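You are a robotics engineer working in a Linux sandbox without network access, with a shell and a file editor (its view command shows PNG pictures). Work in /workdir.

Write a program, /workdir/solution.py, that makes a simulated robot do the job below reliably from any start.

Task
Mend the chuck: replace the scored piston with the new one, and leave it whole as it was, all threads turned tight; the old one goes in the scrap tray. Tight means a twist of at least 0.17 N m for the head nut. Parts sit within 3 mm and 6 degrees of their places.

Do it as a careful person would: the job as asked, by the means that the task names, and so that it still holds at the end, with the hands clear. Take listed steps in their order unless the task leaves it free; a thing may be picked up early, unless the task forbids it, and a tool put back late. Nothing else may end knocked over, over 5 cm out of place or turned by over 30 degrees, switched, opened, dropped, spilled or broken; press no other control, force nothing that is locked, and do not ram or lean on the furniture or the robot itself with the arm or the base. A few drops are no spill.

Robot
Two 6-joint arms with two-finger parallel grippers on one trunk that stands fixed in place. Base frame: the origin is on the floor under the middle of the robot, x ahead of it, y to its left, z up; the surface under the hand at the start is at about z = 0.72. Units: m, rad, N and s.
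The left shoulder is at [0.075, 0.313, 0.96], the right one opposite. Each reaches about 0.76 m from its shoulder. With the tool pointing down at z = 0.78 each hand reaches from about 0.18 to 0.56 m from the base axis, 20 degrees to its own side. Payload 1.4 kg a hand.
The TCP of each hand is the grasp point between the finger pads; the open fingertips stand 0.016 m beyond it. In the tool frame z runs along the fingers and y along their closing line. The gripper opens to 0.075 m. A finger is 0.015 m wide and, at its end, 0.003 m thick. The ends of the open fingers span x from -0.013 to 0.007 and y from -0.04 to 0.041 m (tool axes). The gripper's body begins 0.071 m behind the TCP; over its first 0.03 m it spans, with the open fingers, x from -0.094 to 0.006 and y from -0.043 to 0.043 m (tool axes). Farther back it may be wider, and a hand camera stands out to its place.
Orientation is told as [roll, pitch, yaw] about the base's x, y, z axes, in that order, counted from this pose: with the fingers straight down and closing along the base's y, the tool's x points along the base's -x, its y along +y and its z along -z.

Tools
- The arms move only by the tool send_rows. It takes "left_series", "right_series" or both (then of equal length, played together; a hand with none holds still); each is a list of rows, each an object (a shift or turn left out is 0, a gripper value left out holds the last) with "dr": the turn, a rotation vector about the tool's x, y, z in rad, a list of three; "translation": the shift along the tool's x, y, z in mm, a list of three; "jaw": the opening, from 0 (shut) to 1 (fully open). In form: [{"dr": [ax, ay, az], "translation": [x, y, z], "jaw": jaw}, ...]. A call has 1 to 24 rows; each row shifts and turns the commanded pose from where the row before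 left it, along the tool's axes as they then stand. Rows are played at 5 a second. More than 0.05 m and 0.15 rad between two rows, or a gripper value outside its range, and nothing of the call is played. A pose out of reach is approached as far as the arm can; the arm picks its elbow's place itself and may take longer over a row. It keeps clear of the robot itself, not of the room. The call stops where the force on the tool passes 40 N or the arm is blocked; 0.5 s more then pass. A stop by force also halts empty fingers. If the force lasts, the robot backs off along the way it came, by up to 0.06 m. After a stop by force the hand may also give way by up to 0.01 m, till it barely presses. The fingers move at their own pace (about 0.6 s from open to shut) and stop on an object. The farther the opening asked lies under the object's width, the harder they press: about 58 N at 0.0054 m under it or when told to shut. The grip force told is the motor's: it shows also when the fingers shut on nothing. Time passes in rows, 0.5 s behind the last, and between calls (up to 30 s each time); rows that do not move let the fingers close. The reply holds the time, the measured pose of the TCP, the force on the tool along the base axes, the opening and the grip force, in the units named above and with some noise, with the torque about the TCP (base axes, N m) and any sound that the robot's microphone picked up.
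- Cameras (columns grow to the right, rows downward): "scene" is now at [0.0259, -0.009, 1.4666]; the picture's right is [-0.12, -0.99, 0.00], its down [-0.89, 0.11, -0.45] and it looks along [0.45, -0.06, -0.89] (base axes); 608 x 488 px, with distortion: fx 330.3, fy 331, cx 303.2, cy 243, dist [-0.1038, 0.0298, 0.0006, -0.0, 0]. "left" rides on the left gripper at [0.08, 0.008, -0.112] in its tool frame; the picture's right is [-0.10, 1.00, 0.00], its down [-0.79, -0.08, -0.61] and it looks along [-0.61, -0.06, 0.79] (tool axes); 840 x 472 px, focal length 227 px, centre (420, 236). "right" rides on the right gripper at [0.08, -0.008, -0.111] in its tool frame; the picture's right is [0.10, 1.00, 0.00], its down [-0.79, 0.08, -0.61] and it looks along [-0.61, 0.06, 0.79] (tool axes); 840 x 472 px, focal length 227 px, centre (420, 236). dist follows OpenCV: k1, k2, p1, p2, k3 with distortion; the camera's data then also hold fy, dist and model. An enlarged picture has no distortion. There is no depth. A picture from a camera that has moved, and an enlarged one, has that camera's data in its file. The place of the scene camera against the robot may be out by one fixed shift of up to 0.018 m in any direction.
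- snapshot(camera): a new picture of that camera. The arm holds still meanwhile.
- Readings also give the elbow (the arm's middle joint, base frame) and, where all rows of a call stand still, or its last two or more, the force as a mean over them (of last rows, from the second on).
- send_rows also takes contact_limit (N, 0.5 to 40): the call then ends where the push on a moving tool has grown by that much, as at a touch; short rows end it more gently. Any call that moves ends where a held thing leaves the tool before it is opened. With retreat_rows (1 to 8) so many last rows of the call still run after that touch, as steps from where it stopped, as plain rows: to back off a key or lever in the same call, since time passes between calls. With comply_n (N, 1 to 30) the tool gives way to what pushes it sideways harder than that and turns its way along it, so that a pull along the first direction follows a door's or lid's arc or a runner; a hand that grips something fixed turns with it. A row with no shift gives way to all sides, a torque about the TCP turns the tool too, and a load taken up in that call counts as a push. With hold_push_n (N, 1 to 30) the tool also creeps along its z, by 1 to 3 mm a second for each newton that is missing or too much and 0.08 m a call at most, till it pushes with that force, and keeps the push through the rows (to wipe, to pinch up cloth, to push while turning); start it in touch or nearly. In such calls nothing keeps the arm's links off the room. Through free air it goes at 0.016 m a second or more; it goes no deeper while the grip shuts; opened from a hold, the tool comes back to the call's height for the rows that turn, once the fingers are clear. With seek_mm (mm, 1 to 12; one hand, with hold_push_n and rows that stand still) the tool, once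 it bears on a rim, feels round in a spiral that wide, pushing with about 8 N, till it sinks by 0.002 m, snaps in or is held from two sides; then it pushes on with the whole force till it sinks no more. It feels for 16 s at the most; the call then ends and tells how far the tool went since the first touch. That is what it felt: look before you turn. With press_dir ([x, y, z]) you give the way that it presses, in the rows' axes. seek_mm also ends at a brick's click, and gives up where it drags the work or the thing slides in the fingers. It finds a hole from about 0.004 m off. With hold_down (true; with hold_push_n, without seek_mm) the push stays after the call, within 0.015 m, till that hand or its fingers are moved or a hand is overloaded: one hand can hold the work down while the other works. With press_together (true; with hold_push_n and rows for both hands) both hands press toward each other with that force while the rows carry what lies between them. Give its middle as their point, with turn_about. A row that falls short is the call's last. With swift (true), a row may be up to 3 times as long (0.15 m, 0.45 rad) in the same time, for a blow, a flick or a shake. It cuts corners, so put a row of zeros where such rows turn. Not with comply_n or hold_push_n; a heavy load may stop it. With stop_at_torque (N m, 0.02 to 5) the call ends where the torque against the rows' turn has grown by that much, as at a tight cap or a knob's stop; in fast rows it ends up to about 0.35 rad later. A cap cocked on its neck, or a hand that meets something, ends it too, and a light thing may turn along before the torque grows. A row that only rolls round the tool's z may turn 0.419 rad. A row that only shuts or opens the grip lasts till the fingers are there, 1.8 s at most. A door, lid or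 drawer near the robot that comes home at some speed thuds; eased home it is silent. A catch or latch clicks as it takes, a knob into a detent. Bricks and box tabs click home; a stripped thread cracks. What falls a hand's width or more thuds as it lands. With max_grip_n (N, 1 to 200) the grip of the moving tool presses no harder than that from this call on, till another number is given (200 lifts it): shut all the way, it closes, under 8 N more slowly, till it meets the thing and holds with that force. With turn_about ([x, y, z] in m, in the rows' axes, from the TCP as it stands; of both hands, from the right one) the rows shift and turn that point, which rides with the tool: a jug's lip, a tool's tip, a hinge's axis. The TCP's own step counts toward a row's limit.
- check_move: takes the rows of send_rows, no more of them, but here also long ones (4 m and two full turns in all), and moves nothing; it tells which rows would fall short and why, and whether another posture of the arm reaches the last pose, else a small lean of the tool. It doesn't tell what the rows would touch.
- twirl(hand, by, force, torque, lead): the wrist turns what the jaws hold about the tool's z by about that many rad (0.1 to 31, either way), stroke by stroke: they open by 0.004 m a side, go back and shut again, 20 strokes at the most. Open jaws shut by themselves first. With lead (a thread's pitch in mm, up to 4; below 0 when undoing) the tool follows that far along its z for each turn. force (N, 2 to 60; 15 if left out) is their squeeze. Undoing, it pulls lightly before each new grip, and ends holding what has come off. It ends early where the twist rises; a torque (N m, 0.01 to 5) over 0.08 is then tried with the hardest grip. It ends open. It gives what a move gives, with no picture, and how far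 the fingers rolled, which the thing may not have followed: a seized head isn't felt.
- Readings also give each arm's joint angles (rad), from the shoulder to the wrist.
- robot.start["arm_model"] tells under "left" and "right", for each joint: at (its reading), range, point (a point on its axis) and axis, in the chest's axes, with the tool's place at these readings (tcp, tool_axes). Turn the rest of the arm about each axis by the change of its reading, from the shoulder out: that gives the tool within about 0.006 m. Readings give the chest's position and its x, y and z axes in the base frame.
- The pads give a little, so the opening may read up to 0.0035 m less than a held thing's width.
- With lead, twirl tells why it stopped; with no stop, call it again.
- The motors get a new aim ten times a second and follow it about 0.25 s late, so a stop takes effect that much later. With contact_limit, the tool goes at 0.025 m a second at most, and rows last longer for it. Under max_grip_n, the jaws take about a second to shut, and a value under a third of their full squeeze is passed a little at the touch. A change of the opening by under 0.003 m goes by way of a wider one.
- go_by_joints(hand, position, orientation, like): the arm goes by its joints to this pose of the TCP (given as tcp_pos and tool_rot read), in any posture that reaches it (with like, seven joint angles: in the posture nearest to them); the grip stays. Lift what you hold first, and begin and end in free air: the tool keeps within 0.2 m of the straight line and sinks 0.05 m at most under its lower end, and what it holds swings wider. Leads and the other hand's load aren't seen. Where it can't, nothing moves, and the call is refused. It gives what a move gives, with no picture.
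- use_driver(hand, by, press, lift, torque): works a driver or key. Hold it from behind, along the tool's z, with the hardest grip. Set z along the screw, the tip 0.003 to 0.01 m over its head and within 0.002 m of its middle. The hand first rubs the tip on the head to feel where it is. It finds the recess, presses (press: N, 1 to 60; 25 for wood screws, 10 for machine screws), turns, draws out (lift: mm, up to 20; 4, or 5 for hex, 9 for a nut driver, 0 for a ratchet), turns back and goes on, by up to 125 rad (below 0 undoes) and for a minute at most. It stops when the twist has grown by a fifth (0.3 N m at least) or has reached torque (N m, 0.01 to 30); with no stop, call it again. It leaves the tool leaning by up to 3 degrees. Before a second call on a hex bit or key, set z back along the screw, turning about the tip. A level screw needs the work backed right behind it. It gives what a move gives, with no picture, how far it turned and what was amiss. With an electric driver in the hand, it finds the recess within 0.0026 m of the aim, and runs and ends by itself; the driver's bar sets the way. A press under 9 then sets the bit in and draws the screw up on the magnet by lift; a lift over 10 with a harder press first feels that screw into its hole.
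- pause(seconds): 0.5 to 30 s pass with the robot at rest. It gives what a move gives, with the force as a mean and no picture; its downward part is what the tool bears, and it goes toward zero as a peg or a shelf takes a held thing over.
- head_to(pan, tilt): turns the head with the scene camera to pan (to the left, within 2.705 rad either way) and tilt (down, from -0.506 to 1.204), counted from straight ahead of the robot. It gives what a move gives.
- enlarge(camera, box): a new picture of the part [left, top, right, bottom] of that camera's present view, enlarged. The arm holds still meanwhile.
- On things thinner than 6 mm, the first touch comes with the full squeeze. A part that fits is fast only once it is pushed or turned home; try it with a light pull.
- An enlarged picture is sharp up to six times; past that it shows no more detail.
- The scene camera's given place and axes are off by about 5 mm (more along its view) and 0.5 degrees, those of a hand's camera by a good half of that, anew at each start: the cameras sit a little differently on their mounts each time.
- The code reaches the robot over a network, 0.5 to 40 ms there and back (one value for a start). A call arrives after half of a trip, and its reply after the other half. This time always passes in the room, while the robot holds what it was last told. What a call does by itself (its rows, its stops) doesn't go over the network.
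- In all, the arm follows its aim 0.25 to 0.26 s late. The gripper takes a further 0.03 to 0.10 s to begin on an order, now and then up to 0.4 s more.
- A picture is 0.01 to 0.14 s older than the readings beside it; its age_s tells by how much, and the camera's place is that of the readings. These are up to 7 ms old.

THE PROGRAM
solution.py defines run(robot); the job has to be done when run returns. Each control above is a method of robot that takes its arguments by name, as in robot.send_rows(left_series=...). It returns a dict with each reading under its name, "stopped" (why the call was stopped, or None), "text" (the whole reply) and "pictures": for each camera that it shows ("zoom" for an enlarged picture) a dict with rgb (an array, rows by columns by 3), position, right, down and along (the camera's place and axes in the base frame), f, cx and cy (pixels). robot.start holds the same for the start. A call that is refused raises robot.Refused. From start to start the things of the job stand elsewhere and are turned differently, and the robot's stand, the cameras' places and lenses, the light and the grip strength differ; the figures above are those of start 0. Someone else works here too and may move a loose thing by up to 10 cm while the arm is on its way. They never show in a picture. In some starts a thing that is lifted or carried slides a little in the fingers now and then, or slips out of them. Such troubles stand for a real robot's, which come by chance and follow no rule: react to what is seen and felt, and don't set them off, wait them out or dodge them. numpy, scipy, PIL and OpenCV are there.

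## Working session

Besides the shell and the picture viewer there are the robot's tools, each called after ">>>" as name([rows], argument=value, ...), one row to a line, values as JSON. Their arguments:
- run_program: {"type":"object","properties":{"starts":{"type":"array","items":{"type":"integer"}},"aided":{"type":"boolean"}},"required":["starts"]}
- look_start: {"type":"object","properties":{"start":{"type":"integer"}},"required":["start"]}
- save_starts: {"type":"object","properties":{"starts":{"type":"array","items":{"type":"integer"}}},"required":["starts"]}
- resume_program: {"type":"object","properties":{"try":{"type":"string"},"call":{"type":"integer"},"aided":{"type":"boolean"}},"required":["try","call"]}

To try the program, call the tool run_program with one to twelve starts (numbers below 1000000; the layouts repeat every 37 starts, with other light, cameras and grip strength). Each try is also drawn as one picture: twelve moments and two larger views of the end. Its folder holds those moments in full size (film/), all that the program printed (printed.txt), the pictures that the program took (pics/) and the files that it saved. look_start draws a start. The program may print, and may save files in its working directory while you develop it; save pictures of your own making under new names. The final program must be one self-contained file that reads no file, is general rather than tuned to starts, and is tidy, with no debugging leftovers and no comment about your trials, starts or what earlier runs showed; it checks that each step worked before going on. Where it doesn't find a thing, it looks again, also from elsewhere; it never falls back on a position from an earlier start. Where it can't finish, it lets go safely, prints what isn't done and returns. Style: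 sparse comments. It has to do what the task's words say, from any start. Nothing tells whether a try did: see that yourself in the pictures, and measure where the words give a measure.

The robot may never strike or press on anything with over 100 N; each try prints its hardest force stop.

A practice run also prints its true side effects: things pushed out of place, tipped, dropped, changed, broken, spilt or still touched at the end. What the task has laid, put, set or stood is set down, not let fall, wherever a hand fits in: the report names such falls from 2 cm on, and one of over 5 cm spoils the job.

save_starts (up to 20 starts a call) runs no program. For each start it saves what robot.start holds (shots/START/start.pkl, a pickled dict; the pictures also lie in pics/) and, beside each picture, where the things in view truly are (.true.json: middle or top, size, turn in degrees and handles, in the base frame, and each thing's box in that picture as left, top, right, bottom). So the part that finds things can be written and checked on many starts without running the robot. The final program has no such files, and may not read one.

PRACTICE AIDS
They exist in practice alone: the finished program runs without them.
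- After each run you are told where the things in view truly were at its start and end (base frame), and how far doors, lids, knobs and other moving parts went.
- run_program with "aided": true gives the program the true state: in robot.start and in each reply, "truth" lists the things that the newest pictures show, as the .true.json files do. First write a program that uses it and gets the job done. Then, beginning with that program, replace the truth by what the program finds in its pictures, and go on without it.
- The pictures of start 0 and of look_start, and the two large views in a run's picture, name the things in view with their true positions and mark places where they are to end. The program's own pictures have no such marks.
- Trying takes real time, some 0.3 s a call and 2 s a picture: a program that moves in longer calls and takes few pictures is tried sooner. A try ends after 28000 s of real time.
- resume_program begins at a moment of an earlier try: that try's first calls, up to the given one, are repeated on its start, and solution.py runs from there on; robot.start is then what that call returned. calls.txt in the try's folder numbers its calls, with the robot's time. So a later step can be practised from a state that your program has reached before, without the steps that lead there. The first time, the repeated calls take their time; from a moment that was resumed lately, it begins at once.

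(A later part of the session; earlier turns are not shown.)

>>> run_program(starts=[150,155,158,162,163,165,169,170,172,174,175,176])

```text
start 150: the program ran to its end; ended at 917 s after 622 calls; force stops 0; side effects: none; picture: runs/032_start150/film.png
truly, at the start (base frame, m): new piston middle [0.367, -0.205, 0.742], turned -52.0 degrees; head gasket middle [0.485, 0.128, 0.788], turned -90.0 degrees; jaw head middle [0.485, 0.128, 0.808], turned -90.0 degrees; head nut middle [0.485, 0.173, 0.826], turned -90.0 degrees; head nut middle [0.485, 0.083, 0.826], turned -90.0 degrees; scrap tray top [0.468, -0.157, 0.724], turned 84.0 degrees; scrap tray middle [0.468, -0.157, 0.732], turned 84.0 degrees; blue piston tray middle [0.415, -0.322, 0.725], turned -90.0 degrees
truly, at the end (base frame, m): new piston middle [0.485, 0.128, 0.788], turned -15.0 degrees; head gasket middle [0.485, 0.128, 0.788], turned -90.0 degrees; jaw head middle [0.485, 0.129, 0.808], turned -90.0 degrees; head nut middle [0.485, 0.173, 0.826], turned -20.0 degrees; head nut middle [0.485, 0.083, 0.826], turned -136.0 degrees; scored piston middle [0.47, -0.157, 0.746], turned -143.0 degrees; scrap tray top [0.468, -0.157, 0.724], turned 84.0 degrees; spray bottle trigger middle [0.566, 0.562, 1.125], turned to -0.0 degrees (shut 0.0, open 20.0); spray bottle middle [0.6, 0.55, 1.035], turned -20.0 degrees; blue piston tray middle [0.415, -0.322, 0.725], turned -90.0 degrees
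truly, parts that move: spray bottle trigger turns from 0 (shut) to 20 (open) degrees: -0 at the start, -0 to -0 on the way, -0 at the end
Done: find the things
Done: take off the head nut
Done: take off the head nut
Done: take off the jaw head
Done: take off the guide bush
Done: take off the gasket
Done: scrap the scored piston
Done: fit the new piston
Done: fit the gasket
Done: fit the guide bush
Done: fit the jaw head
Done: fit the head nut
Done: fit the head nut
Done: clear the hands

start 155: the program ran to its end; ended at 802 s after 576 calls; force stops 0; side effects: none; picture: runs/032_start155/film.png
truly, at the start (base frame, m): new piston middle [0.323, -0.137, 0.742], turned 65.0 degrees; head gasket middle [0.485, 0.228, 0.788], turned -90.0 degrees; jaw head middle [0.485, 0.228, 0.808], turned -90.0 degrees; head nut middle [0.485, 0.273, 0.826], turned -90.0 degrees; head nut middle [0.485, 0.183, 0.826], turned -90.0 degrees; scrap tray top [0.384, 0.001, 0.724], turned 99.0 degrees; scrap tray middle [0.384, 0.001, 0.732], turned 99.0 degrees; blue piston tray middle [0.415, -0.222, 0.725], turned -90.0 degrees
truly, at the end (base frame, m): new piston middle [0.485, 0.228, 0.788], turned 115.0 degrees; head gasket middle [0.485, 0.228, 0.788], turned -90.0 degrees; jaw head middle [0.485, 0.228, 0.808], turned -90.0 degrees; head nut middle [0.485, 0.273, 0.826], turned 21.0 degrees; head nut middle [0.485, 0.183, 0.826], turned -20.0 degrees; scored piston middle [0.386, -0.002, 0.746], turned -123.0 degrees; scrap tray top [0.384, 0.001, 0.724], turned 99.0 degrees; spray bottle trigger middle [0.566, 0.662, 1.125], turned to -0.0 degrees (shut 0.0, open 20.0)
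truly, parts that move: spray bottle trigger turns from 0 (shut) to 20 (open) degrees: -0 at the start, -0 to -0 on the way, -0 at the end; drawer slides from 0 (shut) to 475 (open) mm: 0 at the start, 0 to 0 on the way, 0 at the end
Done: find the things
Done: take off the head nut
Done: take off the head nut
Done: take off the jaw head
Done: take off the guide bush
Done: take off the gasket
Done: scrap the scored piston
Done: fit the new piston
Done: fit the gasket
Done: fit the guide bush
Done: fit the jaw head
Done: fit the head nut
Done: fit the head nut
Done: clear the hands

start 158: the program ran to its end; ended at 798 s after 542 calls; force stops 0; side effects: none; picture: runs/032_start158/film.png
truly, at the start (base frame, m): new piston middle [0.396, -0.102, 0.742], turned -179.0 degrees; head gasket middle [0.385, 0.228, 0.788], turned -90.0 degrees; jaw head middle [0.385, 0.228, 0.808], turned -90.0 degrees; head nut middle [0.385, 0.273, 0.826], turned -90.0 degrees; head nut middle [0.385, 0.183, 0.826], turned -90.0 degrees; scrap tray top [0.389, 0.02, 0.724], turned 43.0 degrees; scrap tray middle [0.389, 0.02, 0.732], turned 43.0 degrees; blue piston tray middle [0.315, -0.222, 0.725], turned -90.0 degrees; spray bottle middle [0.5, 0.65, 1.035], turned -20.0 degrees
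truly, at the end (base frame, m): new piston middle [0.385, 0.228, 0.788], turned -146.0 degrees; head gasket middle [0.385, 0.229, 0.788], turned -90.0 degrees; jaw head middle [0.385, 0.228, 0.808], turned -90.0 degrees; head nut middle [0.385, 0.273, 0.826], turned 40.0 degrees; head nut middle [0.385, 0.183, 0.826], turned -21.0 degrees; scored piston middle [0.388, 0.019, 0.746], turned -118.0 degrees; scrap tray top [0.389, 0.02, 0.724], turned 43.0 degrees; blue piston tray middle [0.315, -0.222, 0.725], turned -90.0 degrees; spray bottle middle [0.5, 0.65, 1.035], turned -20.0 degrees
Done: find the things
Done: take off the head nut
Done: take off the head nut
Done: take off the jaw head
Done: take off the guide bush
Done: take off the gasket
Done: scrap the scored piston
Done: fit the new piston
Done: fit the gasket
Done: fit the guide bush
Done: fit the jaw head
Done: fit the head nut
Done: fit the head nut
Done: clear the hands

start 162: the program ran to its end; ended at 907 s after 644 calls; force stops 0; side effects: none; picture: runs/032_start162/film.png
truly, at the start (base frame, m): new piston middle [0.511, -0.27, 0.742], turned -138.0 degrees; head gasket middle [0.485, 0.178, 0.788], turned -90.0 degrees; jaw head middle [0.485, 0.178, 0.808], turned -90.0 degrees; head nut middle [0.485, 0.223, 0.826], turned -90.0 degrees; head nut middle [0.485, 0.133, 0.826], turned -90.0 degrees; scrap tray top [0.45, -0.104, 0.724], turned 126.0 degrees; scrap tray middle [0.45, -0.104, 0.732], turned 126.0 degrees; blue piston tray middle [0.415, -0.272, 0.725], turned -90.0 degrees; spray bottle trigger middle [0.566, 0.613, 1.125], turned to -0.0 degrees (shut 0.0, open 20.0); spray bottle middle [0.6, 0.6, 1.035], turned -20.0 degrees; sponge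 middle [0.52, 0.77, 0.916]
truly, at the end (base frame, m): new piston middle [0.485, 0.178, 0.788], turned -69.0 degrees; head gasket middle [0.485, 0.178, 0.788], turned -90.0 degrees; jaw head middle [0.485, 0.179, 0.808], turned -90.0 degrees; head nut middle [0.485, 0.223, 0.826], turned -22.0 degrees; head nut middle [0.485, 0.133, 0.826], turned 76.0 degrees; scored piston middle [0.451, -0.104, 0.746], turned -138.0 degrees; scrap tray top [0.45, -0.104, 0.724], turned 126.0 degrees; spray bottle trigger middle [0.566, 0.613, 1.125], turned to -0.0 degrees (shut 0.0, open 20.0); blue piston tray middle [0.415, -0.272, 0.725], turned -90.0 degrees
truly, parts that move: spray bottle trigger turns from 0 (shut) to 20 (open) degrees: -0 at the start, -0 to -0 on the way, -0 at the end
Done: find the things
Done: take off the head nut
Done: take off the head nut
Done: take off the jaw head
Done: take off the guide bush
Done: take off the gasket
Done: scrap the scored piston
Done: fit the new piston
Done: fit the gasket
Done: fit the guide bush
Done: fit the jaw head
Done: fit the head nut
Done: fit the head nut
Done: clear the hands

start 163: the program ran to its end; ended at 924 s after 646 calls; force stops 0; side effects: none; picture: runs/032_start163/film.png
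truly, at the start (base frame, m): new piston middle [0.382, -0.035, 0.742], turned 164.0 degrees; head gasket middle [0.535, 0.228, 0.788], turned -90.0 degrees; jaw head middle [0.535, 0.228, 0.808], turned -90.0 degrees; head nut middle [0.535, 0.273, 0.826], turned -90.0 degrees; head nut middle [0.535, 0.183, 0.826], turned -90.0 degrees; scrap tray top [0.521, -0.065, 0.724], turned 164.0 degrees; scrap tray middle [0.521, -0.065, 0.732], turned 164.0 degrees; blue piston tray middle [0.465, -0.222, 0.725], turned -90.0 degrees; spray bottle trigger middle [0.616, 0.662, 1.125], turned to -0.0 degrees (shut 0.0, open 20.0)
truly, at the end (base frame, m): new piston middle [0.535, 0.228, 0.788], turned -157.0 degrees; head gasket middle [0.534, 0.227, 0.788], turned -90.0 degrees; jaw head middle [0.535, 0.228, 0.808], turned -90.0 degrees; head nut middle [0.535, 0.273, 0.826], turned -75.0 degrees; head nut middle [0.535, 0.183, 0.826], turned -76.0 degrees; scored piston middle [0.523, -0.062, 0.746], turned -137.0 degrees; scrap tray top [0.521, -0.065, 0.724], turned 164.0 degrees
truly, parts that move: spray bottle trigger turns from 0 (shut) to 20 (open) degrees: -0 at the start, -0 to -0 on the way, -0 at the end
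Done: find the things
Done: take off the head nut
Done: take off the head nut
Done: take off the jaw head
Done: take off the guide bush
Done: take off the gasket
Done: scrap the scored piston
Done: fit the new piston
Done: fit the gasket
Done: fit the guide bush
Done: fit the jaw head
Done: fit the head nut
Done: fit the head nut
Done: clear the hands

start 165: the program ran to its end; ended at 918 s after 659 calls; force stops 0; side effects: none; picture: runs/032_start165/film.png
truly, at the start (base frame, m): new piston middle [0.433, -0.165, 0.742], turned 157.0 degrees; head gasket middle [0.485, 0.128, 0.788], turned -90.0 degrees; jaw head middle [0.485, 0.128, 0.808], turned -90.0 degrees; head nut middle [0.485, 0.173, 0.826], turned -90.0 degrees; head nut middle [0.485, 0.083, 0.826], turned -90.0 degrees; scrap tray top [0.534, -0.192, 0.724], turned 91.0 degrees; blue piston tray middle [0.415, -0.322, 0.725], turned -90.0 degrees; scrap tray middle [0.534, -0.192, 0.732], turned 91.0 degrees
truly, at the end (base frame, m): new piston middle [0.485, 0.128, 0.788], turned -174.0 degrees; head gasket middle [0.485, 0.128, 0.788], turned -90.0 degrees; jaw head middle [0.485, 0.129, 0.808], turned -90.0 degrees; head nut middle [0.485, 0.173, 0.826], turned -19.0 degrees; head nut middle [0.485, 0.083, 0.826], turned 83.0 degrees; scored piston middle [0.539, -0.191, 0.746], turned -145.0 degrees; scrap tray top [0.534, -0.192, 0.724], turned 91.0 degrees; spray bottle trigger middle [0.566, 0.562, 1.125], turned to -0.0 degrees (shut 0.0, open 20.0); spray bottle middle [0.6, 0.55, 1.035], turned -20.0 degrees; blue piston tray middle [0.415, -0.322, 0.725], turned -90.0 degrees
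truly, parts that move: spray bottle trigger turns from 0 (shut) to 20 (open) degrees: -0 at the start, -0 to -0 on the way, -0 at the end; drawer slides from 0 (shut) to 475 (open) mm: 0 at the start, 0 to 0 on the way, 0 at the end
Done: find the things
Done: take off the head nut
Done: take off the head nut
Done: take off the jaw head
Done: take off the guide bush
Done: take off the gasket
Done: scrap the scored piston
Done: fit the new piston
Done: fit the gasket
Done: fit the guide bush
Done: fit the jaw head
Done: fit the head nut
Done: fit the head nut
Done: clear the hands

start 169: the program ran to its end; ended at 828 s after 585 calls; force stops 0; side effects: none; picture: runs/032_start169/film.png
truly, at the start (base frame, m): new piston middle [0.34, 0.033, 0.742], turned 127.0 degrees; head gasket middle [0.485, 0.178, 0.788], turned -90.0 degrees; jaw head middle [0.485, 0.178, 0.808], turned -90.0 degrees; head nut middle [0.485, 0.223, 0.826], turned -90.0 degrees; head nut middle [0.485, 0.133, 0.826], turned -90.0 degrees; scrap tray top [0.494, 0.013, 0.724], turned 44.0 degrees; scrap tray middle [0.494, 0.013, 0.732], turned 44.0 degrees; blue piston tray middle [0.415, -0.272, 0.725], turned -90.0 degrees
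truly, at the end (base frame, m): new piston middle [0.485, 0.178, 0.788], turned 146.0 degrees; head gasket middle [0.485, 0.178, 0.788], turned -90.0 degrees; jaw head middle [0.485, 0.178, 0.808], turned -90.0 degrees; head nut middle [0.485, 0.223, 0.826], turned -21.0 degrees; head nut middle [0.485, 0.133, 0.826], turned 80.0 degrees; scored piston middle [0.496, 0.013, 0.746], turned -107.0 degrees; scrap tray top [0.494, 0.013, 0.724], turned 44.0 degrees; spray bottle trigger middle [0.566, 0.613, 1.125], turned to -0.0 degrees (shut 0.0, open 20.0)
truly, parts that move: spray bottle trigger turns from 0 (shut) to 20 (open) degrees: -0 at the start, -0 to -0 on the way, -0 at the end; drawer slides from 0 (shut) to 475 (open) mm: 0 at the start, 0 to 0 on the way, 0 at the end
Done: find the things
Done: take off the head nut
Done: take off the head nut
Done: take off the jaw head
Done: take off the guide bush
Done: take off the gasket
Done: scrap the scored piston
Done: fit the new piston
Done: fit the gasket
Done: fit the guide bush
Done: fit the jaw head
Done: fit the head nut
Done: fit the head nut
Done: clear the hands

start 170: the program ran to its end; ended at 815 s after 579 calls; force stops 0; side effects: none; picture: runs/032_start170/film.png
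truly, at the start (base frame, m): new piston middle [0.348, -0.226, 0.746], turned 155.0 degrees; head gasket middle [0.435, 0.228, 0.788], turned -90.0 degrees; jaw head middle [0.435, 0.228, 0.808], turned -90.0 degrees; head nut middle [0.435, 0.273, 0.826], turned -90.0 degrees; head nut middle [0.435, 0.183, 0.826], turned -90.0 degrees; scrap tray top [0.337, -0.046, 0.724], turned -89.0 degrees; scrap tray middle [0.337, -0.046, 0.732], turned -89.0 degrees; blue piston tray middle [0.38, -0.255, 0.725], turned -72.0 degrees; spray bottle trigger middle [0.516, 0.662, 1.125], turned to -0.0 degrees (shut 0.0, open 20.0); spray bottle middle [0.55, 0.65, 1.035], turned -20.0 degrees; sponge middle [0.47, 0.82, 0.916]
truly, at the end (base frame, m): new piston middle [0.435, 0.228, 0.788], turned -150.0 degrees; head gasket middle [0.435, 0.228, 0.788], turned -90.0 degrees; jaw head middle [0.436, 0.228, 0.808], turned -90.0 degrees; head nut middle [0.435, 0.273, 0.826], turned 38.0 degrees; head nut middle [0.435, 0.183, 0.826], turned -17.0 degrees; scored piston middle [0.339, -0.049, 0.746], turned -130.0 degrees; scrap tray top [0.337, -0.046, 0.724], turned -89.0 degrees; spray bottle trigger middle [0.516, 0.662, 1.125], turned to -0.0 degrees (shut 0.0, open 20.0); blue piston tray middle [0.38, -0.254, 0.725], turned -73.0 degrees
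truly, parts that move: spray bottle trigger turns from 0 (shut) to 20 (open) degrees: -0 at the start, -0 to -0 on the way, -0 at the end; drawer slides from 0 (shut) to 475 (open) mm: 0 at the start, 0 to 0 on the way, 0 at the end
Done: find the things
Done: take off the head nut
Done: take off the head nut
Done: take off the jaw head
Done: take off the guide bush
Done: take off the gasket
Done: scrap the scored piston
Done: fit the new piston
Done: fit the gasket
Done: fit the guide bush
Done: fit the jaw head
Done: fit the head nut
Done: fit the head nut
Done: clear the hands

start 172: the program ran to its end; ended at 814 s after 574 calls; force stops 0; side effects: none; picture: runs/032_start172/film.png
truly, at the start (base frame, m): new piston middle [0.319, -0.157, 0.742], turned -99.0 degrees; head gasket middle [0.485, 0.228, 0.788], turned -90.0 degrees; jaw head middle [0.485, 0.228, 0.808], turned -90.0 degrees; head nut middle [0.485, 0.273, 0.826], turned -90.0 degrees; head nut middle [0.485, 0.183, 0.826], turned -90.0 degrees; scrap tray top [0.425, -0.071, 0.724], turned -8.0 degrees; scrap tray middle [0.425, -0.071, 0.732], turned -8.0 degrees; blue piston tray middle [0.415, -0.222, 0.725], turned -90.0 degrees; spray bottle trigger middle [0.566, 0.662, 1.125], turned to -0.0 degrees (shut 0.0, open 20.0); spray bottle middle [0.6, 0.65, 1.035], turned -20.0 degrees
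truly, at the end (base frame, m): new piston middle [0.485, 0.228, 0.788], turned -45.0 degrees; head gasket middle [0.485, 0.229, 0.788], turned -90.0 degrees; jaw head middle [0.485, 0.229, 0.808], turned -90.0 degrees; head nut middle [0.485, 0.273, 0.826], turned -20.0 degrees; head nut middle [0.485, 0.183, 0.826], turned -18.0 degrees; scored piston middle [0.424, -0.07, 0.746], turned -126.0 degrees; scrap tray top [0.425, -0.071, 0.724], turned -8.0 degrees
truly, parts that move: spray bottle trigger turns from 0 (shut) to 20 (open) degrees: -0 at the start, -0 to -0 on the way, -0 at the end
Done: find the things
Done: take off the head nut
Done: take off the head nut
Done: take off the jaw head
Done: take off the guide bush
Done: take off the gasket
Done: scrap the scored piston
Done: fit the new piston
Done: fit the gasket
Done: fit the guide bush
Done: fit the jaw head
Done: fit the head nut
Done: fit the head nut
Done: clear the hands

start 174: the program ran to its end; ended at 835 s after 587 calls; force stops 0; side effects: none; picture: runs/032_start174/film.png
truly, at the start (base frame, m): new piston middle [0.416, -0.182, 0.746], turned 159.0 degrees; head gasket middle [0.435, 0.228, 0.788], turned -90.0 degrees; jaw head middle [0.435, 0.228, 0.808], turned -90.0 degrees; head nut middle [0.435, 0.273, 0.826], turned -90.0 degrees; head nut middle [0.435, 0.183, 0.826], turned -90.0 degrees; scrap tray top [0.419, 0.068, 0.724], turned 114.0 degrees; scrap tray middle [0.419, 0.068, 0.732], turned 114.0 degrees; blue piston tray middle [0.4, -0.155, 0.725], turned -73.0 degrees; leaflet middle [0.703, 0.072, 0.853], turned -87.0 degrees
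truly, at the end (base frame, m): new piston middle [0.435, 0.228, 0.788], turned -157.0 degrees; head gasket middle [0.435, 0.228, 0.788], turned -90.0 degrees; jaw head middle [0.435, 0.229, 0.808], turned -91.0 degrees; head nut middle [0.435, 0.273, 0.826], turned 43.0 degrees; head nut middle [0.435, 0.183, 0.826], turned -45.0 degrees; scored piston middle [0.422, 0.065, 0.746], turned -112.0 degrees; scrap tray top [0.419, 0.068, 0.724], turned 114.0 degrees; spray bottle trigger middle [0.516, 0.662, 1.125], turned to -0.0 degrees (shut 0.0, open 20.0)
truly, parts that move: spray bottle trigger turns from 0 (shut) to 20 (open) degrees: -0 at the start, -0 to -0 on the way, -0 at the end; drawer slides from 0 (shut) to 475 (open) mm: 0 at the start, 0 to 0 on the way, 0 at the end
Done: find the things
Done: take off the head nut
Done: take off the head nut
Done: take off the jaw head
Done: take off the guide bush
Done: take off the gasket
Done: scrap the scored piston
Done: fit the new piston
Done: fit the gasket
Done: fit the guide bush
Done: fit the jaw head
Done: fit the head nut
Done: fit the head nut
Done: clear the hands

start 175: the program ran to its end; ended at 907 s after 657 calls; force stops 0; side effects: none; picture: runs/032_start175/film.png
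truly, at the start (base frame, m): new piston middle [0.358, 0.005, 0.742], turned -120.0 degrees; head gasket middle [0.485, 0.228, 0.788], turned -90.0 degrees; jaw head middle [0.485, 0.228, 0.808], turned -90.0 degrees; head nut middle [0.485, 0.273, 0.826], turned -90.0 degrees; head nut middle [0.485, 0.183, 0.826], turned -90.0 degrees; scrap tray top [0.513, -0.023, 0.724], turned 33.0 degrees; scrap tray middle [0.513, -0.023, 0.732], turned 33.0 degrees; blue piston tray middle [0.415, -0.222, 0.725], turned -90.0 degrees
truly, at the end (base frame, m): new piston middle [0.485, 0.228, 0.788], turned -86.0 degrees; head gasket middle [0.486, 0.228, 0.788], turned -90.0 degrees; jaw head middle [0.485, 0.227, 0.808], turned -90.0 degrees; head nut middle [0.485, 0.273, 0.826], turned 36.0 degrees; head nut middle [0.485, 0.183, 0.826], turned -78.0 degrees; scored piston middle [0.518, -0.021, 0.746], turned -140.0 degrees; scrap tray top [0.513, -0.023, 0.724], turned 33.0 degrees; blue piston tray middle [0.415, -0.222, 0.725], turned -90.0 degrees
truly, parts that move: spray bottle trigger turns from 0 (shut) to 20 (open) degrees: -0 at the start, -0 to -0 on the way, -0 at the end
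Done: find the things
Done: take off the head nut
Done: take off the head nut
Done: take off the jaw head
Done: take off the guide bush
Done: take off the gasket
Done: scrap the scored piston
Done: fit the new piston
Done: fit the gasket
Done: fit the guide bush
Done: fit the jaw head
Done: fit the head nut
Done: fit the head nut
Done: clear the hands

start 176: the program ran to its end; ended at 873 s after 607 calls; force stops 0; side effects: none; picture: runs/032_start176/film.png
truly, at the start (base frame, m): new piston middle [0.36, -0.31, 0.742], turned -119.0 degrees; head gasket middle [0.485, 0.228, 0.788], turned -90.0 degrees; jaw head middle [0.485, 0.228, 0.808], turned -90.0 degrees; head nut middle [0.485, 0.273, 0.826], turned -90.0 degrees; head nut middle [0.485, 0.183, 0.826], turned -90.0 degrees; scrap tray top [0.459, -0.018, 0.724], turned -9.0 degrees; scrap tray middle [0.459, -0.018, 0.732], turned -9.0 degrees; blue piston tray middle [0.415, -0.222, 0.725], turned -90.0 degrees; spray bottle trigger middle [0.566, 0.662, 1.125], turned to -0.0 degrees (shut 0.0, open 20.0); spray bottle middle [0.6, 0.65, 1.035], turned -20.0 degrees; sponge middle [0.52, 0.82, 0.916]
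truly, at the end (base frame, m): new piston middle [0.485, 0.228, 0.788], turned -67.0 degrees; head gasket middle [0.484, 0.228, 0.788], turned -90.0 degrees; jaw head middle [0.486, 0.228, 0.808], turned -90.0 degrees; head nut middle [0.485, 0.273, 0.826], turned -17.0 degrees; head nut middle [0.485, 0.183, 0.826], turned -24.0 degrees; scored piston middle [0.46, -0.018, 0.746], turned -119.0 degrees; scrap tray top [0.459, -0.018, 0.724], turned -9.0 degrees
truly, parts that move: spray bottle trigger turns from 0 (shut) to 20 (open) degrees: -0 at the start, -0 to -0 on the way, -0 at the end
Done: find the things
Done: take off the head nut
Done: take off the head nut
Done: take off the jaw head
Done: take off the guide bush
Done: take off the gasket
Done: scrap the scored piston
Done: fit the new piston
Done: fit the gasket
Done: fit the guide bush
Done: fit the jaw head
Done: fit the head nut
Done: fit the head nut
Done: clear the hands
```

View /workdir/runs/032_start174/film.png

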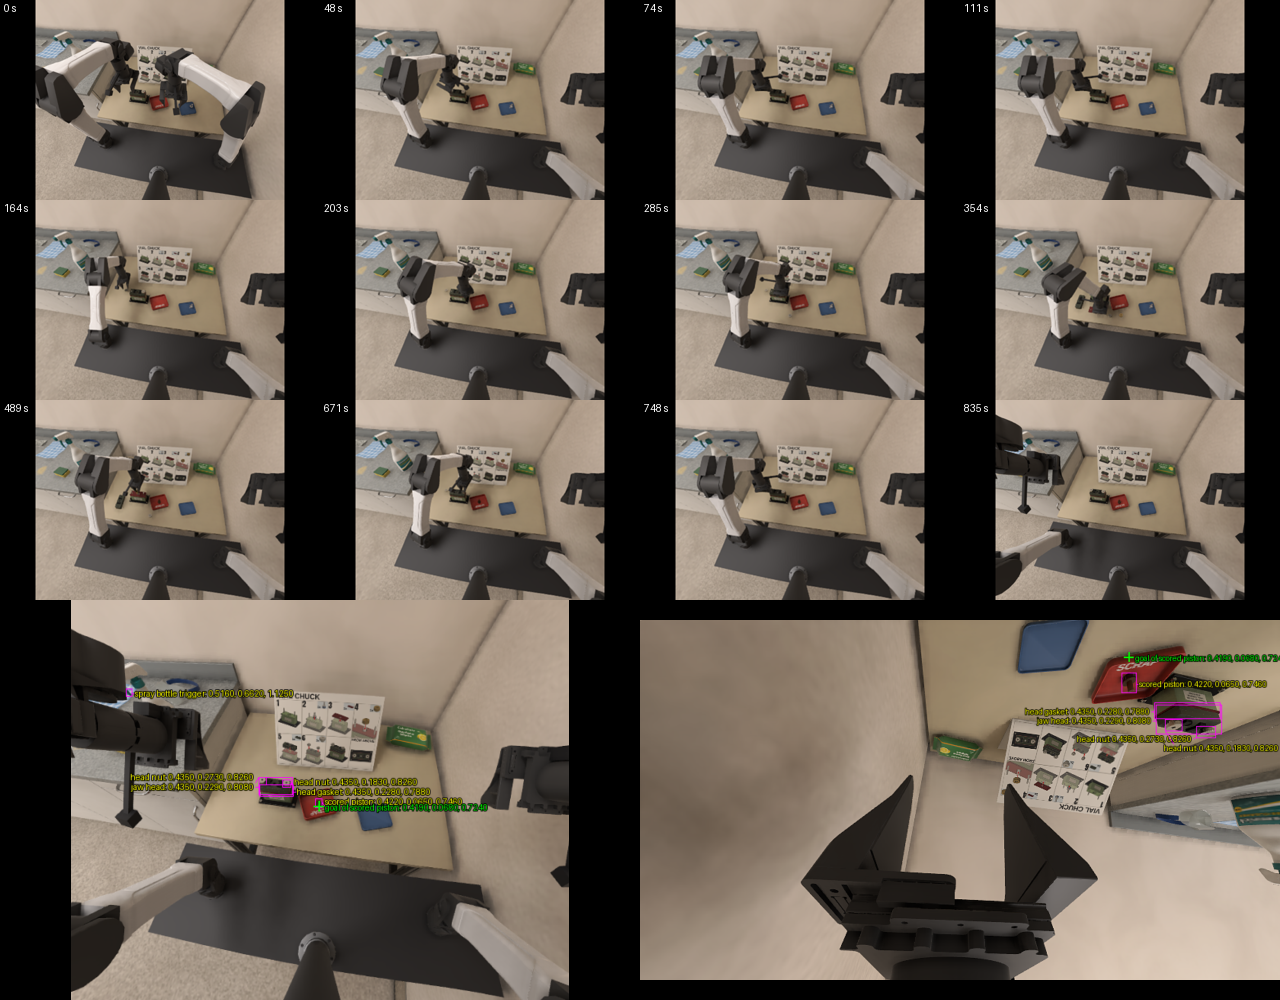

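>>> run_program(starts=[156,159,164,167,171,183,184,186,5001,20017,300123,777777])

```text
start 156: the program ran to its end; ended at 1162 s after 954 calls; force stops 0; side effects: none; picture: runs/033_start156/film.png
truly, at the start (base frame, m): new piston middle [0.446, -0.304, 0.746], turned 21.0 degrees; head gasket middle [0.535, 0.128, 0.788], turned -90.0 degrees; jaw head middle [0.535, 0.128, 0.808], turned -90.0 degrees; head nut middle [0.535, 0.173, 0.826], turned -90.0 degrees; head nut middle [0.535, 0.083, 0.826], turned -90.0 degrees; scrap tray top [0.571, -0.103, 0.724], turned 109.0 degrees; scrap tray middle [0.571, -0.103, 0.732], turned 109.0 degrees; blue piston tray middle [0.443, -0.346, 0.725], turned -99.0 degrees
truly, at the end (base frame, m): new piston middle [0.536, 0.128, 0.788], turned 87.0 degrees; head gasket middle [0.535, 0.127, 0.788], turned -90.0 degrees; jaw head middle [0.535, 0.128, 0.808], turned -90.0 degrees; head nut middle [0.535, 0.173, 0.826], turned -77.0 degrees; head nut middle [0.535, 0.083, 0.826], turned -108.0 degrees; scored piston middle [0.576, -0.1, 0.746], turned -133.0 degrees; scrap tray top [0.572, -0.102, 0.724], turned 109.0 degrees; spray bottle trigger middle [0.616, 0.563, 1.125], turned to -0.0 degrees (shut 0.0, open 20.0); blue piston tray middle [0.443, -0.346, 0.725], turned -99.0 degrees
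truly, parts that move: spray bottle trigger turns from 0 (shut) to 20 (open) degrees: -0 at the start, -0 to -0 on the way, -0 at the end; drawer slides from 0 (shut) to 475 (open) mm: 0 at the start, 0 to 0 on the way, 0 at the end
Done: find the things
Done: take off the head nut
Done: take off the head nut
Done: take off the jaw head
Done: take off the guide bush
Done: take off the gasket
Done: scrap the scored piston
Done: fit the new piston
Done: fit the gasket
Done: fit the guide bush
Done: fit the jaw head
Done: fit the head nut
Done: fit the head nut
Done: clear the hands

start 159: the program ran to its end; ended at 1044 s after 795 calls; force stops 0; side effects: none; picture: runs/033_start159/film.png
truly, at the start (base frame, m): new piston middle [0.275, -0.14, 0.742], turned -166.0 degrees; head gasket middle [0.504, -0.111, 0.788], turned -135.0 degrees; jaw head middle [0.504, -0.111, 0.808], turned -135.0 degrees; head nut middle [0.536, -0.079, 0.826], turned -135.0 degrees; head nut middle [0.472, -0.143, 0.826], turned -135.0 degrees; scrap tray top [0.328, -0.31, 0.724], turned -134.0 degrees; scrap tray middle [0.328, -0.31, 0.732], turned -134.0 degrees; blue piston tray middle [0.136, -0.38, 0.725], turned -135.0 degrees; leaflet middle [0.628, -0.413, 0.853], turned -140.0 degrees
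truly, at the end (base frame, m): new piston middle [0.503, -0.111, 0.788], turned 146.0 degrees; head gasket middle [0.504, -0.111, 0.788], turned -135.0 degrees; jaw head middle [0.504, -0.111, 0.808], turned -135.0 degrees; head nut middle [0.536, -0.079, 0.826], turned -87.0 degrees; head nut middle [0.472, -0.143, 0.826], turned 4.0 degrees; scored piston middle [0.329, -0.309, 0.746], turned 158.0 degrees; scrap tray top [0.328, -0.31, 0.724], turned -134.0 degrees; scrap tray middle [0.328, -0.31, 0.732], turned -134.0 degrees; blue piston tray middle [0.136, -0.38, 0.725], turned -135.0 degrees
Done: find the things
Done: take off the head nut
Done: take off the head nut
Done: take off the jaw head
Done: take off the guide bush
Done: take off the gasket
Done: scrap the scored piston
Done: fit the new piston
Done: fit the gasket
Done: fit the guide bush
Done: fit the jaw head
Done: fit the head nut
Done: fit the head nut
Done: clear the hands

start 164: the program ran to its end; ended at 945 s after 722 calls; force stops 0; side effects: none; picture: runs/033_start164/film.png
truly, at the start (base frame, m): new piston middle [0.414, -0.133, 0.742], turned 109.0 degrees; head gasket middle [0.535, 0.178, 0.788], turned -90.0 degrees; jaw head middle [0.535, 0.178, 0.808], turned -90.0 degrees; head nut middle [0.535, 0.223, 0.826], turned -90.0 degrees; head nut middle [0.535, 0.133, 0.826], turned -90.0 degrees; scrap tray top [0.521, 0.008, 0.724], turned 23.0 degrees; scrap tray middle [0.521, 0.008, 0.732], turned 23.0 degrees; blue piston tray middle [0.465, -0.272, 0.725], turned -90.0 degrees
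truly, at the end (base frame, m): new piston middle [0.535, 0.177, 0.788], turned 146.0 degrees; head gasket middle [0.534, 0.177, 0.788], turned -90.0 degrees; jaw head middle [0.535, 0.177, 0.808], turned -90.0 degrees; head nut middle [0.535, 0.223, 0.826], turned -135.0 degrees; head nut middle [0.535, 0.133, 0.826], turned -46.0 degrees; scored piston middle [0.526, 0.007, 0.746], turned -108.0 degrees; scrap tray top [0.522, 0.007, 0.724], turned 23.0 degrees
truly, parts that move: spray bottle trigger turns from 0 (shut) to 20 (open) degrees: -0 at the start, -0 to -0 on the way, -0 at the end; drawer slides from 0 (shut) to 475 (open) mm: 0 at the start, 0 to 0 on the way, 0 at the end
Done: find the things
Done: take off the head nut
Done: take off the head nut
Done: take off the jaw head
Done: take off the guide bush
Done: take off the gasket
Done: scrap the scored piston
Done: fit the new piston
Done: fit the gasket
Done: fit the guide bush
Done: fit the jaw head
Done: fit the head nut
Done: fit the head nut
Done: clear the hands

start 167: the program ran to its end; ended at 1044 s after 761 calls; force stops 0; side effects: none; picture: runs/033_start167/film.png
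truly, at the start (base frame, m): new piston middle [0.354, -0.234, 0.742], turned -80.0 degrees; head gasket middle [0.504, -0.111, 0.788], turned -135.0 degrees; jaw head middle [0.504, -0.111, 0.808], turned -135.0 degrees; head nut middle [0.536, -0.079, 0.826], turned -135.0 degrees; head nut middle [0.472, -0.143, 0.826], turned -135.0 degrees; scrap tray top [0.243, -0.486, 0.724], turned -135.0 degrees; blue piston tray middle [0.136, -0.38, 0.725], turned -135.0 degrees; scrap tray middle [0.243, -0.486, 0.732], turned -135.0 degrees; leaflet middle [0.625, -0.47, 0.853], turned -136.0 degrees
truly, at the end (base frame, m): new piston middle [0.504, -0.111, 0.788], turned -69.0 degrees; head gasket middle [0.504, -0.111, 0.788], turned -135.0 degrees; jaw head middle [0.504, -0.111, 0.808], turned -135.0 degrees; head nut middle [0.536, -0.079, 0.826], turned -177.0 degrees; head nut middle [0.472, -0.143, 0.826], turned -62.0 degrees; scored piston middle [0.245, -0.491, 0.746], turned 118.0 degrees; scrap tray top [0.243, -0.486, 0.724], turned -135.0 degrees; blue piston tray middle [0.136, -0.38, 0.725], turned -135.0 degrees; scrap tray middle [0.243, -0.486, 0.732], turned -135.0 degrees
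Done: find the things
Done: take off the head nut
Done: take off the head nut
Done: take off the jaw head
Done: take off the guide bush
Done: take off the gasket
Done: scrap the scored piston
Done: fit the new piston
Done: fit the gasket
Done: fit the guide bush
Done: fit the jaw head
Done: fit the head nut
Done: fit the head nut
Done: clear the hands

start 171: the program ran to its end; ended at 1472 s after 1215 calls; force stops 0; side effects: none; picture: runs/033_start171/film.png
truly, at the start (base frame, m): new piston middle [0.507, -0.12, 0.742], turned 132.0 degrees; head gasket middle [0.535, 0.078, 0.788], turned -90.0 degrees; jaw head middle [0.535, 0.078, 0.808], turned -90.0 degrees; head nut middle [0.535, 0.123, 0.826], turned -90.0 degrees; head nut middle [0.535, 0.033, 0.826], turned -90.0 degrees; scrap tray top [0.619, -0.103, 0.724], turned 169.0 degrees; sponge middle [0.57, 0.67, 0.916]; spray bottle trigger middle [0.616, 0.512, 1.125], turned to -0.0 degrees (shut 0.0, open 20.0); blue piston tray middle [0.465, -0.372, 0.725], turned -90.0 degrees; spray bottle middle [0.65, 0.5, 1.035], turned -20.0 degrees; scrap tray middle [0.619, -0.103, 0.732], turned 169.0 degrees
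truly, at the end (base frame, m): new piston middle [0.535, 0.078, 0.788], turned 149.0 degrees; head gasket middle [0.535, 0.078, 0.788], turned -90.0 degrees; jaw head middle [0.536, 0.078, 0.808], turned -90.0 degrees; head nut middle [0.535, 0.123, 0.826], turned 171.0 degrees; head nut middle [0.535, 0.033, 0.826], turned -58.0 degrees; scored piston middle [0.621, -0.102, 0.746], turned -122.0 degrees; scrap tray top [0.619, -0.103, 0.724], turned 169.0 degrees; spray bottle trigger middle [0.616, 0.512, 1.125], turned to -0.0 degrees (shut 0.0, open 20.0)
truly, parts that move: spray bottle trigger turns from 0 (shut) to 20 (open) degrees: -0 at the start, -0 to -0 on the way, -0 at the end; drawer slides from 0 (shut) to 475 (open) mm: 0 at the start, 0 to 0 on the way, 0 at the end
Done: find the things
Done: take off the head nut
Done: take off the head nut
Done: take off the jaw head
Done: take off the guide bush
Done: take off the gasket
Done: scrap the scored piston
Done: fit the new piston
Done: fit the gasket
Done: fit the guide bush
Done: fit the jaw head
Trouble: the left arm stopped: stopped in row 11 (left hand): the held thing left the tool; the commanded pose is now the measured one.
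Done: fit the head nut
Done: fit the head nut
Done: clear the hands

start 183: the program ran to its end; ended at 820 s after 579 calls; force stops 0; side effects: none; picture: runs/033_start183/film.png
truly, at the start (base frame, m): new piston middle [0.456, 0.001, 0.742], turned 29.0 degrees; head gasket middle [0.385, 0.178, 0.788], turned -90.0 degrees; jaw head middle [0.385, 0.178, 0.808], turned -90.0 degrees; head nut middle [0.385, 0.223, 0.826], turned -90.0 degrees; head nut middle [0.385, 0.133, 0.826], turned -90.0 degrees; scrap tray top [0.465, -0.272, 0.724], turned -90.0 degrees; blue piston tray middle [0.315, -0.272, 0.725], turned -90.0 degrees; scrap tray middle [0.465, -0.272, 0.732], turned -90.0 degrees
truly, at the end (base frame, m): new piston middle [0.385, 0.178, 0.788], turned 45.0 degrees; head gasket middle [0.385, 0.177, 0.788], turned -90.0 degrees; jaw head middle [0.384, 0.178, 0.808], turned -90.0 degrees; head nut middle [0.385, 0.223, 0.826], turned 39.0 degrees; head nut middle [0.385, 0.133, 0.826], turned -20.0 degrees; scored piston middle [0.469, -0.27, 0.746], turned -158.0 degrees; scrap tray top [0.465, -0.272, 0.724], turned -90.0 degrees; spray bottle middle [0.5, 0.6, 1.035], turned -20.0 degrees; blue piston tray middle [0.315, -0.272, 0.725], turned -90.0 degrees
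Done: find the things
Done: take off the head nut
Done: take off the head nut
Done: take off the jaw head
Done: take off the guide bush
Done: take off the gasket
Done: scrap the scored piston
Done: fit the new piston
Done: fit the gasket
Done: fit the guide bush
Done: fit the jaw head
Done: fit the head nut
Done: fit the head nut
Done: clear the hands

start 184: the program ran to its end; ended at 904 s after 641 calls; force stops 0; side effects: none; picture: runs/033_start184/film.png
truly, at the start (base frame, m): new piston middle [0.446, 0.077, 0.742], turned 106.0 degrees; head gasket middle [0.485, 0.228, 0.788], turned -90.0 degrees; jaw head middle [0.485, 0.228, 0.808], turned -90.0 degrees; head nut middle [0.485, 0.273, 0.826], turned -90.0 degrees; head nut middle [0.485, 0.183, 0.826], turned -90.0 degrees; scrap tray top [0.565, -0.222, 0.724], turned -90.0 degrees; blue piston tray middle [0.415, -0.222, 0.725], turned -90.0 degrees; scrap tray middle [0.565, -0.222, 0.732], turned -90.0 degrees
truly, at the end (base frame, m): new piston middle [0.485, 0.228, 0.788], turned 126.0 degrees; head gasket middle [0.485, 0.228, 0.788], turned -90.0 degrees; jaw head middle [0.485, 0.228, 0.808], turned -90.0 degrees; head nut middle [0.485, 0.273, 0.826], turned -22.0 degrees; head nut middle [0.485, 0.183, 0.826], turned -22.0 degrees; scored piston middle [0.569, -0.221, 0.746], turned -163.0 degrees; scrap tray top [0.565, -0.222, 0.724], turned -90.0 degrees; blue piston tray middle [0.415, -0.222, 0.725], turned -90.0 degrees
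truly, parts that move: spray bottle trigger turns from 0 (shut) to 20 (open) degrees: -0 at the start, -0 to -0 on the way, -0 at the end
Done: find the things
Done: take off the head nut
Done: take off the head nut
Done: take off the jaw head
Done: take off the guide bush
Done: take off the gasket
Done: scrap the scored piston
Done: fit the new piston
Done: fit the gasket
Done: fit the guide bush
Done: fit the jaw head
Done: fit the head nut
Done: fit the head nut
Done: clear the hands

start 186: the program ran to its end; ended at 1996 s after 1006 calls; force stops 0; side effects: none; picture: runs/033_start186/film.png
truly, at the start (base frame, m): new piston middle [0.372, -0.225, 0.742], turned -68.0 degrees; head gasket middle [0.504, -0.111, 0.788], turned -135.0 degrees; jaw head middle [0.504, -0.111, 0.808], turned -135.0 degrees; head nut middle [0.536, -0.079, 0.826], turned -135.0 degrees; head nut middle [0.472, -0.143, 0.826], turned -135.0 degrees; scrap tray top [0.273, -0.297, 0.724], turned -146.0 degrees; scrap tray middle [0.273, -0.297, 0.732], turned -146.0 degrees; blue piston tray middle [0.136, -0.38, 0.725], turned -135.0 degrees; leaflet middle [0.634, -0.396, 0.853], turned -153.0 degrees
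truly, at the end (base frame, m): new piston middle [0.504, -0.11, 0.788], turned -56.0 degrees; head gasket middle [0.504, -0.11, 0.788], turned -135.0 degrees; jaw head middle [0.504, -0.111, 0.808], turned -135.0 degrees; head nut middle [0.536, -0.079, 0.826], turned -155.0 degrees; head nut middle [0.472, -0.143, 0.826], turned 4.0 degrees; scored piston middle [0.274, -0.295, 0.746], turned 142.0 degrees; scrap tray top [0.273, -0.297, 0.724], turned -146.0 degrees; scrap tray middle [0.273, -0.297, 0.732], turned -146.0 degrees; blue piston tray middle [0.136, -0.38, 0.725], turned -135.0 degrees
truly, parts that move: spray bottle trigger turns from 0 (shut) to 20 (open) degrees: -0 at the start, -0 to -0 on the way, -0 at the end
Done: find the things
Done: take off the head nut
Done: take off the head nut
Done: take off the jaw head
Trouble: the guide bush does not stand where it was put.
Done: take off the guide bush
Done: take off the gasket
Done: scrap the scored piston
Done: fit the new piston
Done: fit the gasket
Done: fit the guide bush
Trouble: the jaw head has slipped.
Trouble: the jaw head does not lie still.
Done: fit the jaw head
Done: fit the head nut
Done: fit the head nut
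Done: clear the hands

start 5001: the program ran to its end; ended at 909 s after 655 calls; force stops 0; side effects: none; picture: runs/033_start5001/film.png
truly, at the start (base frame, m): new piston middle [0.361, -0.088, 0.742], turned -23.0 degrees; head gasket middle [0.485, 0.228, 0.788], turned -90.0 degrees; jaw head middle [0.485, 0.228, 0.808], turned -90.0 degrees; head nut middle [0.485, 0.273, 0.826], turned -90.0 degrees; head nut middle [0.485, 0.183, 0.826], turned -90.0 degrees; scrap tray top [0.565, -0.222, 0.724], turned -90.0 degrees; blue piston tray middle [0.415, -0.222, 0.725], turned -90.0 degrees; spray bottle trigger middle [0.566, 0.663, 1.125], turned to -0.0 degrees (shut 0.0, open 20.0); spray bottle middle [0.6, 0.65, 1.035], turned -20.0 degrees; scrap tray middle [0.565, -0.222, 0.732], turned -90.0 degrees; sponge middle [0.52, 0.82, 0.916]
truly, at the end (base frame, m): new piston middle [0.485, 0.228, 0.788], turned 21.0 degrees; head gasket middle [0.485, 0.228, 0.788], turned -90.0 degrees; jaw head middle [0.485, 0.228, 0.808], turned -89.0 degrees; head nut middle [0.485, 0.273, 0.826], turned -21.0 degrees; head nut middle [0.485, 0.183, 0.826], turned -17.0 degrees; scored piston middle [0.569, -0.222, 0.746], turned -159.0 degrees; scrap tray top [0.565, -0.222, 0.724], turned -90.0 degrees; blue piston tray middle [0.415, -0.222, 0.725], turned -90.0 degrees
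truly, parts that move: spray bottle trigger turns from 0 (shut) to 20 (open) degrees: -0 at the start, -0 to -0 on the way, -0 at the end
Done: find the things
Done: take off the head nut
Done: take off the head nut
Done: take off the jaw head
Done: take off the guide bush
Done: take off the gasket
Done: scrap the scored piston
Done: fit the new piston
Done: fit the gasket
Done: fit the guide bush
Done: fit the jaw head
Done: fit the head nut
Done: fit the head nut
Done: clear the hands

start 20017: the program ran to its end; ended at 857 s after 631 calls; force stops 0; side effects: none; picture: runs/033_start20017/film.png
truly, at the start (base frame, m): new piston middle [0.276, -0.257, 0.742], turned -57.0 degrees; head gasket middle [0.435, 0.178, 0.788], turned -90.0 degrees; jaw head middle [0.435, 0.178, 0.808], turned -90.0 degrees; head nut middle [0.435, 0.223, 0.826], turned -90.0 degrees; head nut middle [0.435, 0.133, 0.826], turned -90.0 degrees; scrap tray top [0.453, -0.068, 0.724], turned 18.0 degrees; spray bottle middle [0.55, 0.6, 1.035], turned -20.0 degrees; spray bottle trigger middle [0.516, 0.613, 1.125], turned to -0.0 degrees (shut 0.0, open 20.0); scrap tray middle [0.453, -0.068, 0.732], turned 18.0 degrees; sponge middle [0.47, 0.77, 0.916]; blue piston tray middle [0.365, -0.272, 0.725], turned -90.0 degrees
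truly, at the end (base frame, m): new piston middle [0.434, 0.178, 0.788], turned -11.0 degrees; head gasket middle [0.434, 0.178, 0.788], turned -90.0 degrees; jaw head middle [0.435, 0.178, 0.808], turned -90.0 degrees; head nut middle [0.435, 0.223, 0.826], turned -23.0 degrees; head nut middle [0.435, 0.133, 0.826], turned -22.0 degrees; scored piston middle [0.453, -0.07, 0.746], turned -116.0 degrees; scrap tray top [0.453, -0.068, 0.724], turned 18.0 degrees; spray bottle trigger middle [0.516, 0.613, 1.125], turned to -0.0 degrees (shut 0.0, open 20.0); spray bottle middle [0.55, 0.6, 1.035], turned -20.0 degrees; blue piston tray middle [0.365, -0.272, 0.725], turned -90.0 degrees
truly, parts that move: spray bottle trigger turns from 0 (shut) to 20 (open) degrees: -0 at the start, -0 to -0 on the way, -0 at the end; drawer slides from 0 (shut) to 475 (open) mm: 0 at the start, 0 to 0 on the way, 0 at the end
Done: find the things
Done: take off the head nut
Done: take off the head nut
Done: take off the jaw head
Done: take off the guide bush
Done: take off the gasket
Done: scrap the scored piston
Done: fit the new piston
Done: fit the gasket
Done: fit the guide bush
Done: fit the jaw head
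Done: fit the head nut
Done: fit the head nut
Done: clear the hands

start 300123: the program ran to its end; ended at 1021 s after 809 calls; force stops 0; side effects: none; picture: runs/033_start300123/film.png
truly, at the start (base frame, m): new piston middle [0.414, -0.133, 0.742], turned 109.0 degrees; head gasket middle [0.535, 0.178, 0.788], turned -90.0 degrees; jaw head middle [0.535, 0.178, 0.808], turned -90.0 degrees; head nut middle [0.535, 0.223, 0.826], turned -90.0 degrees; head nut middle [0.535, 0.133, 0.826], turned -90.0 degrees; scrap tray top [0.521, 0.008, 0.724], turned 23.0 degrees; scrap tray middle [0.521, 0.008, 0.732], turned 23.0 degrees; blue piston tray middle [0.465, -0.272, 0.725], turned -90.0 degrees
truly, at the end (base frame, m): new piston middle [0.535, 0.178, 0.788], turned 144.0 degrees; head gasket middle [0.536, 0.178, 0.788], turned -90.0 degrees; jaw head middle [0.535, 0.178, 0.808], turned -90.0 degrees; head nut middle [0.535, 0.223, 0.826], turned 77.0 degrees; head nut middle [0.535, 0.133, 0.826], turned -116.0 degrees; scored piston middle [0.525, 0.006, 0.746], turned -128.0 degrees; scrap tray top [0.522, 0.007, 0.724], turned 23.0 degrees
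truly, parts that move: spray bottle trigger turns from 0 (shut) to 20 (open) degrees: -0 at the start, -0 to -0 on the way, -0 at the end; drawer slides from 0 (shut) to 475 (open) mm: 0 at the start, 0 to 0 on the way, 0 at the end
Done: find the things
Done: take off the head nut
Done: take off the head nut
Done: take off the jaw head
Done: take off the guide bush
Done: take off the gasket
Done: scrap the scored piston
Done: fit the new piston
Done: fit the gasket
Done: fit the guide bush
Done: fit the jaw head
Done: fit the head nut
Done: fit the head nut
Done: clear the hands

start 777777: the program ran to its end; ended at 912 s after 646 calls; force stops 0; side effects: none; picture: runs/033_start777777/film.png
truly, at the start (base frame, m): new piston middle [0.276, -0.257, 0.742], turned -57.0 degrees; head gasket middle [0.435, 0.178, 0.788], turned -90.0 degrees; jaw head middle [0.435, 0.178, 0.808], turned -90.0 degrees; head nut middle [0.435, 0.223, 0.826], turned -90.0 degrees; head nut middle [0.435, 0.133, 0.826], turned -90.0 degrees; scrap tray top [0.453, -0.068, 0.724], turned 18.0 degrees; scrap tray middle [0.453, -0.068, 0.732], turned 18.0 degrees; blue piston tray middle [0.365, -0.272, 0.725], turned -90.0 degrees; spray bottle middle [0.55, 0.6, 1.035], turned -20.0 degrees; sponge middle [0.47, 0.77, 0.916]; leaflet middle [0.661, -0.014, 0.853], turned -91.0 degrees
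truly, at the end (base frame, m): new piston middle [0.434, 0.178, 0.788], turned -7.0 degrees; head gasket middle [0.435, 0.178, 0.788], turned -90.0 degrees; jaw head middle [0.434, 0.178, 0.808], turned -90.0 degrees; head nut middle [0.435, 0.223, 0.826], turned -22.0 degrees; head nut middle [0.435, 0.133, 0.826], turned -18.0 degrees; scored piston middle [0.454, -0.068, 0.746], turned -137.0 degrees; scrap tray top [0.454, -0.067, 0.724], turned 18.0 degrees; blue piston tray middle [0.365, -0.272, 0.725], turned -90.0 degrees; spray bottle middle [0.55, 0.6, 1.035], turned -20.0 degrees
truly, parts that move: drawer slides from 0 (shut) to 475 (open) mm: 0 at the start, 0 to 0 on the way, 0 at the end
Done: find the things
Done: take off the head nut
Done: take off the head nut
Done: take off the jaw head
Trouble: the guide bush has slipped.
Done: take off the guide bush
Done: take off the gasket
Done: scrap the scored piston
Done: fit the new piston
Done: fit the gasket
Done: fit the guide bush
Done: fit the jaw head
Done: fit the head nut
Done: fit the head nut
Done: clear the hands
```

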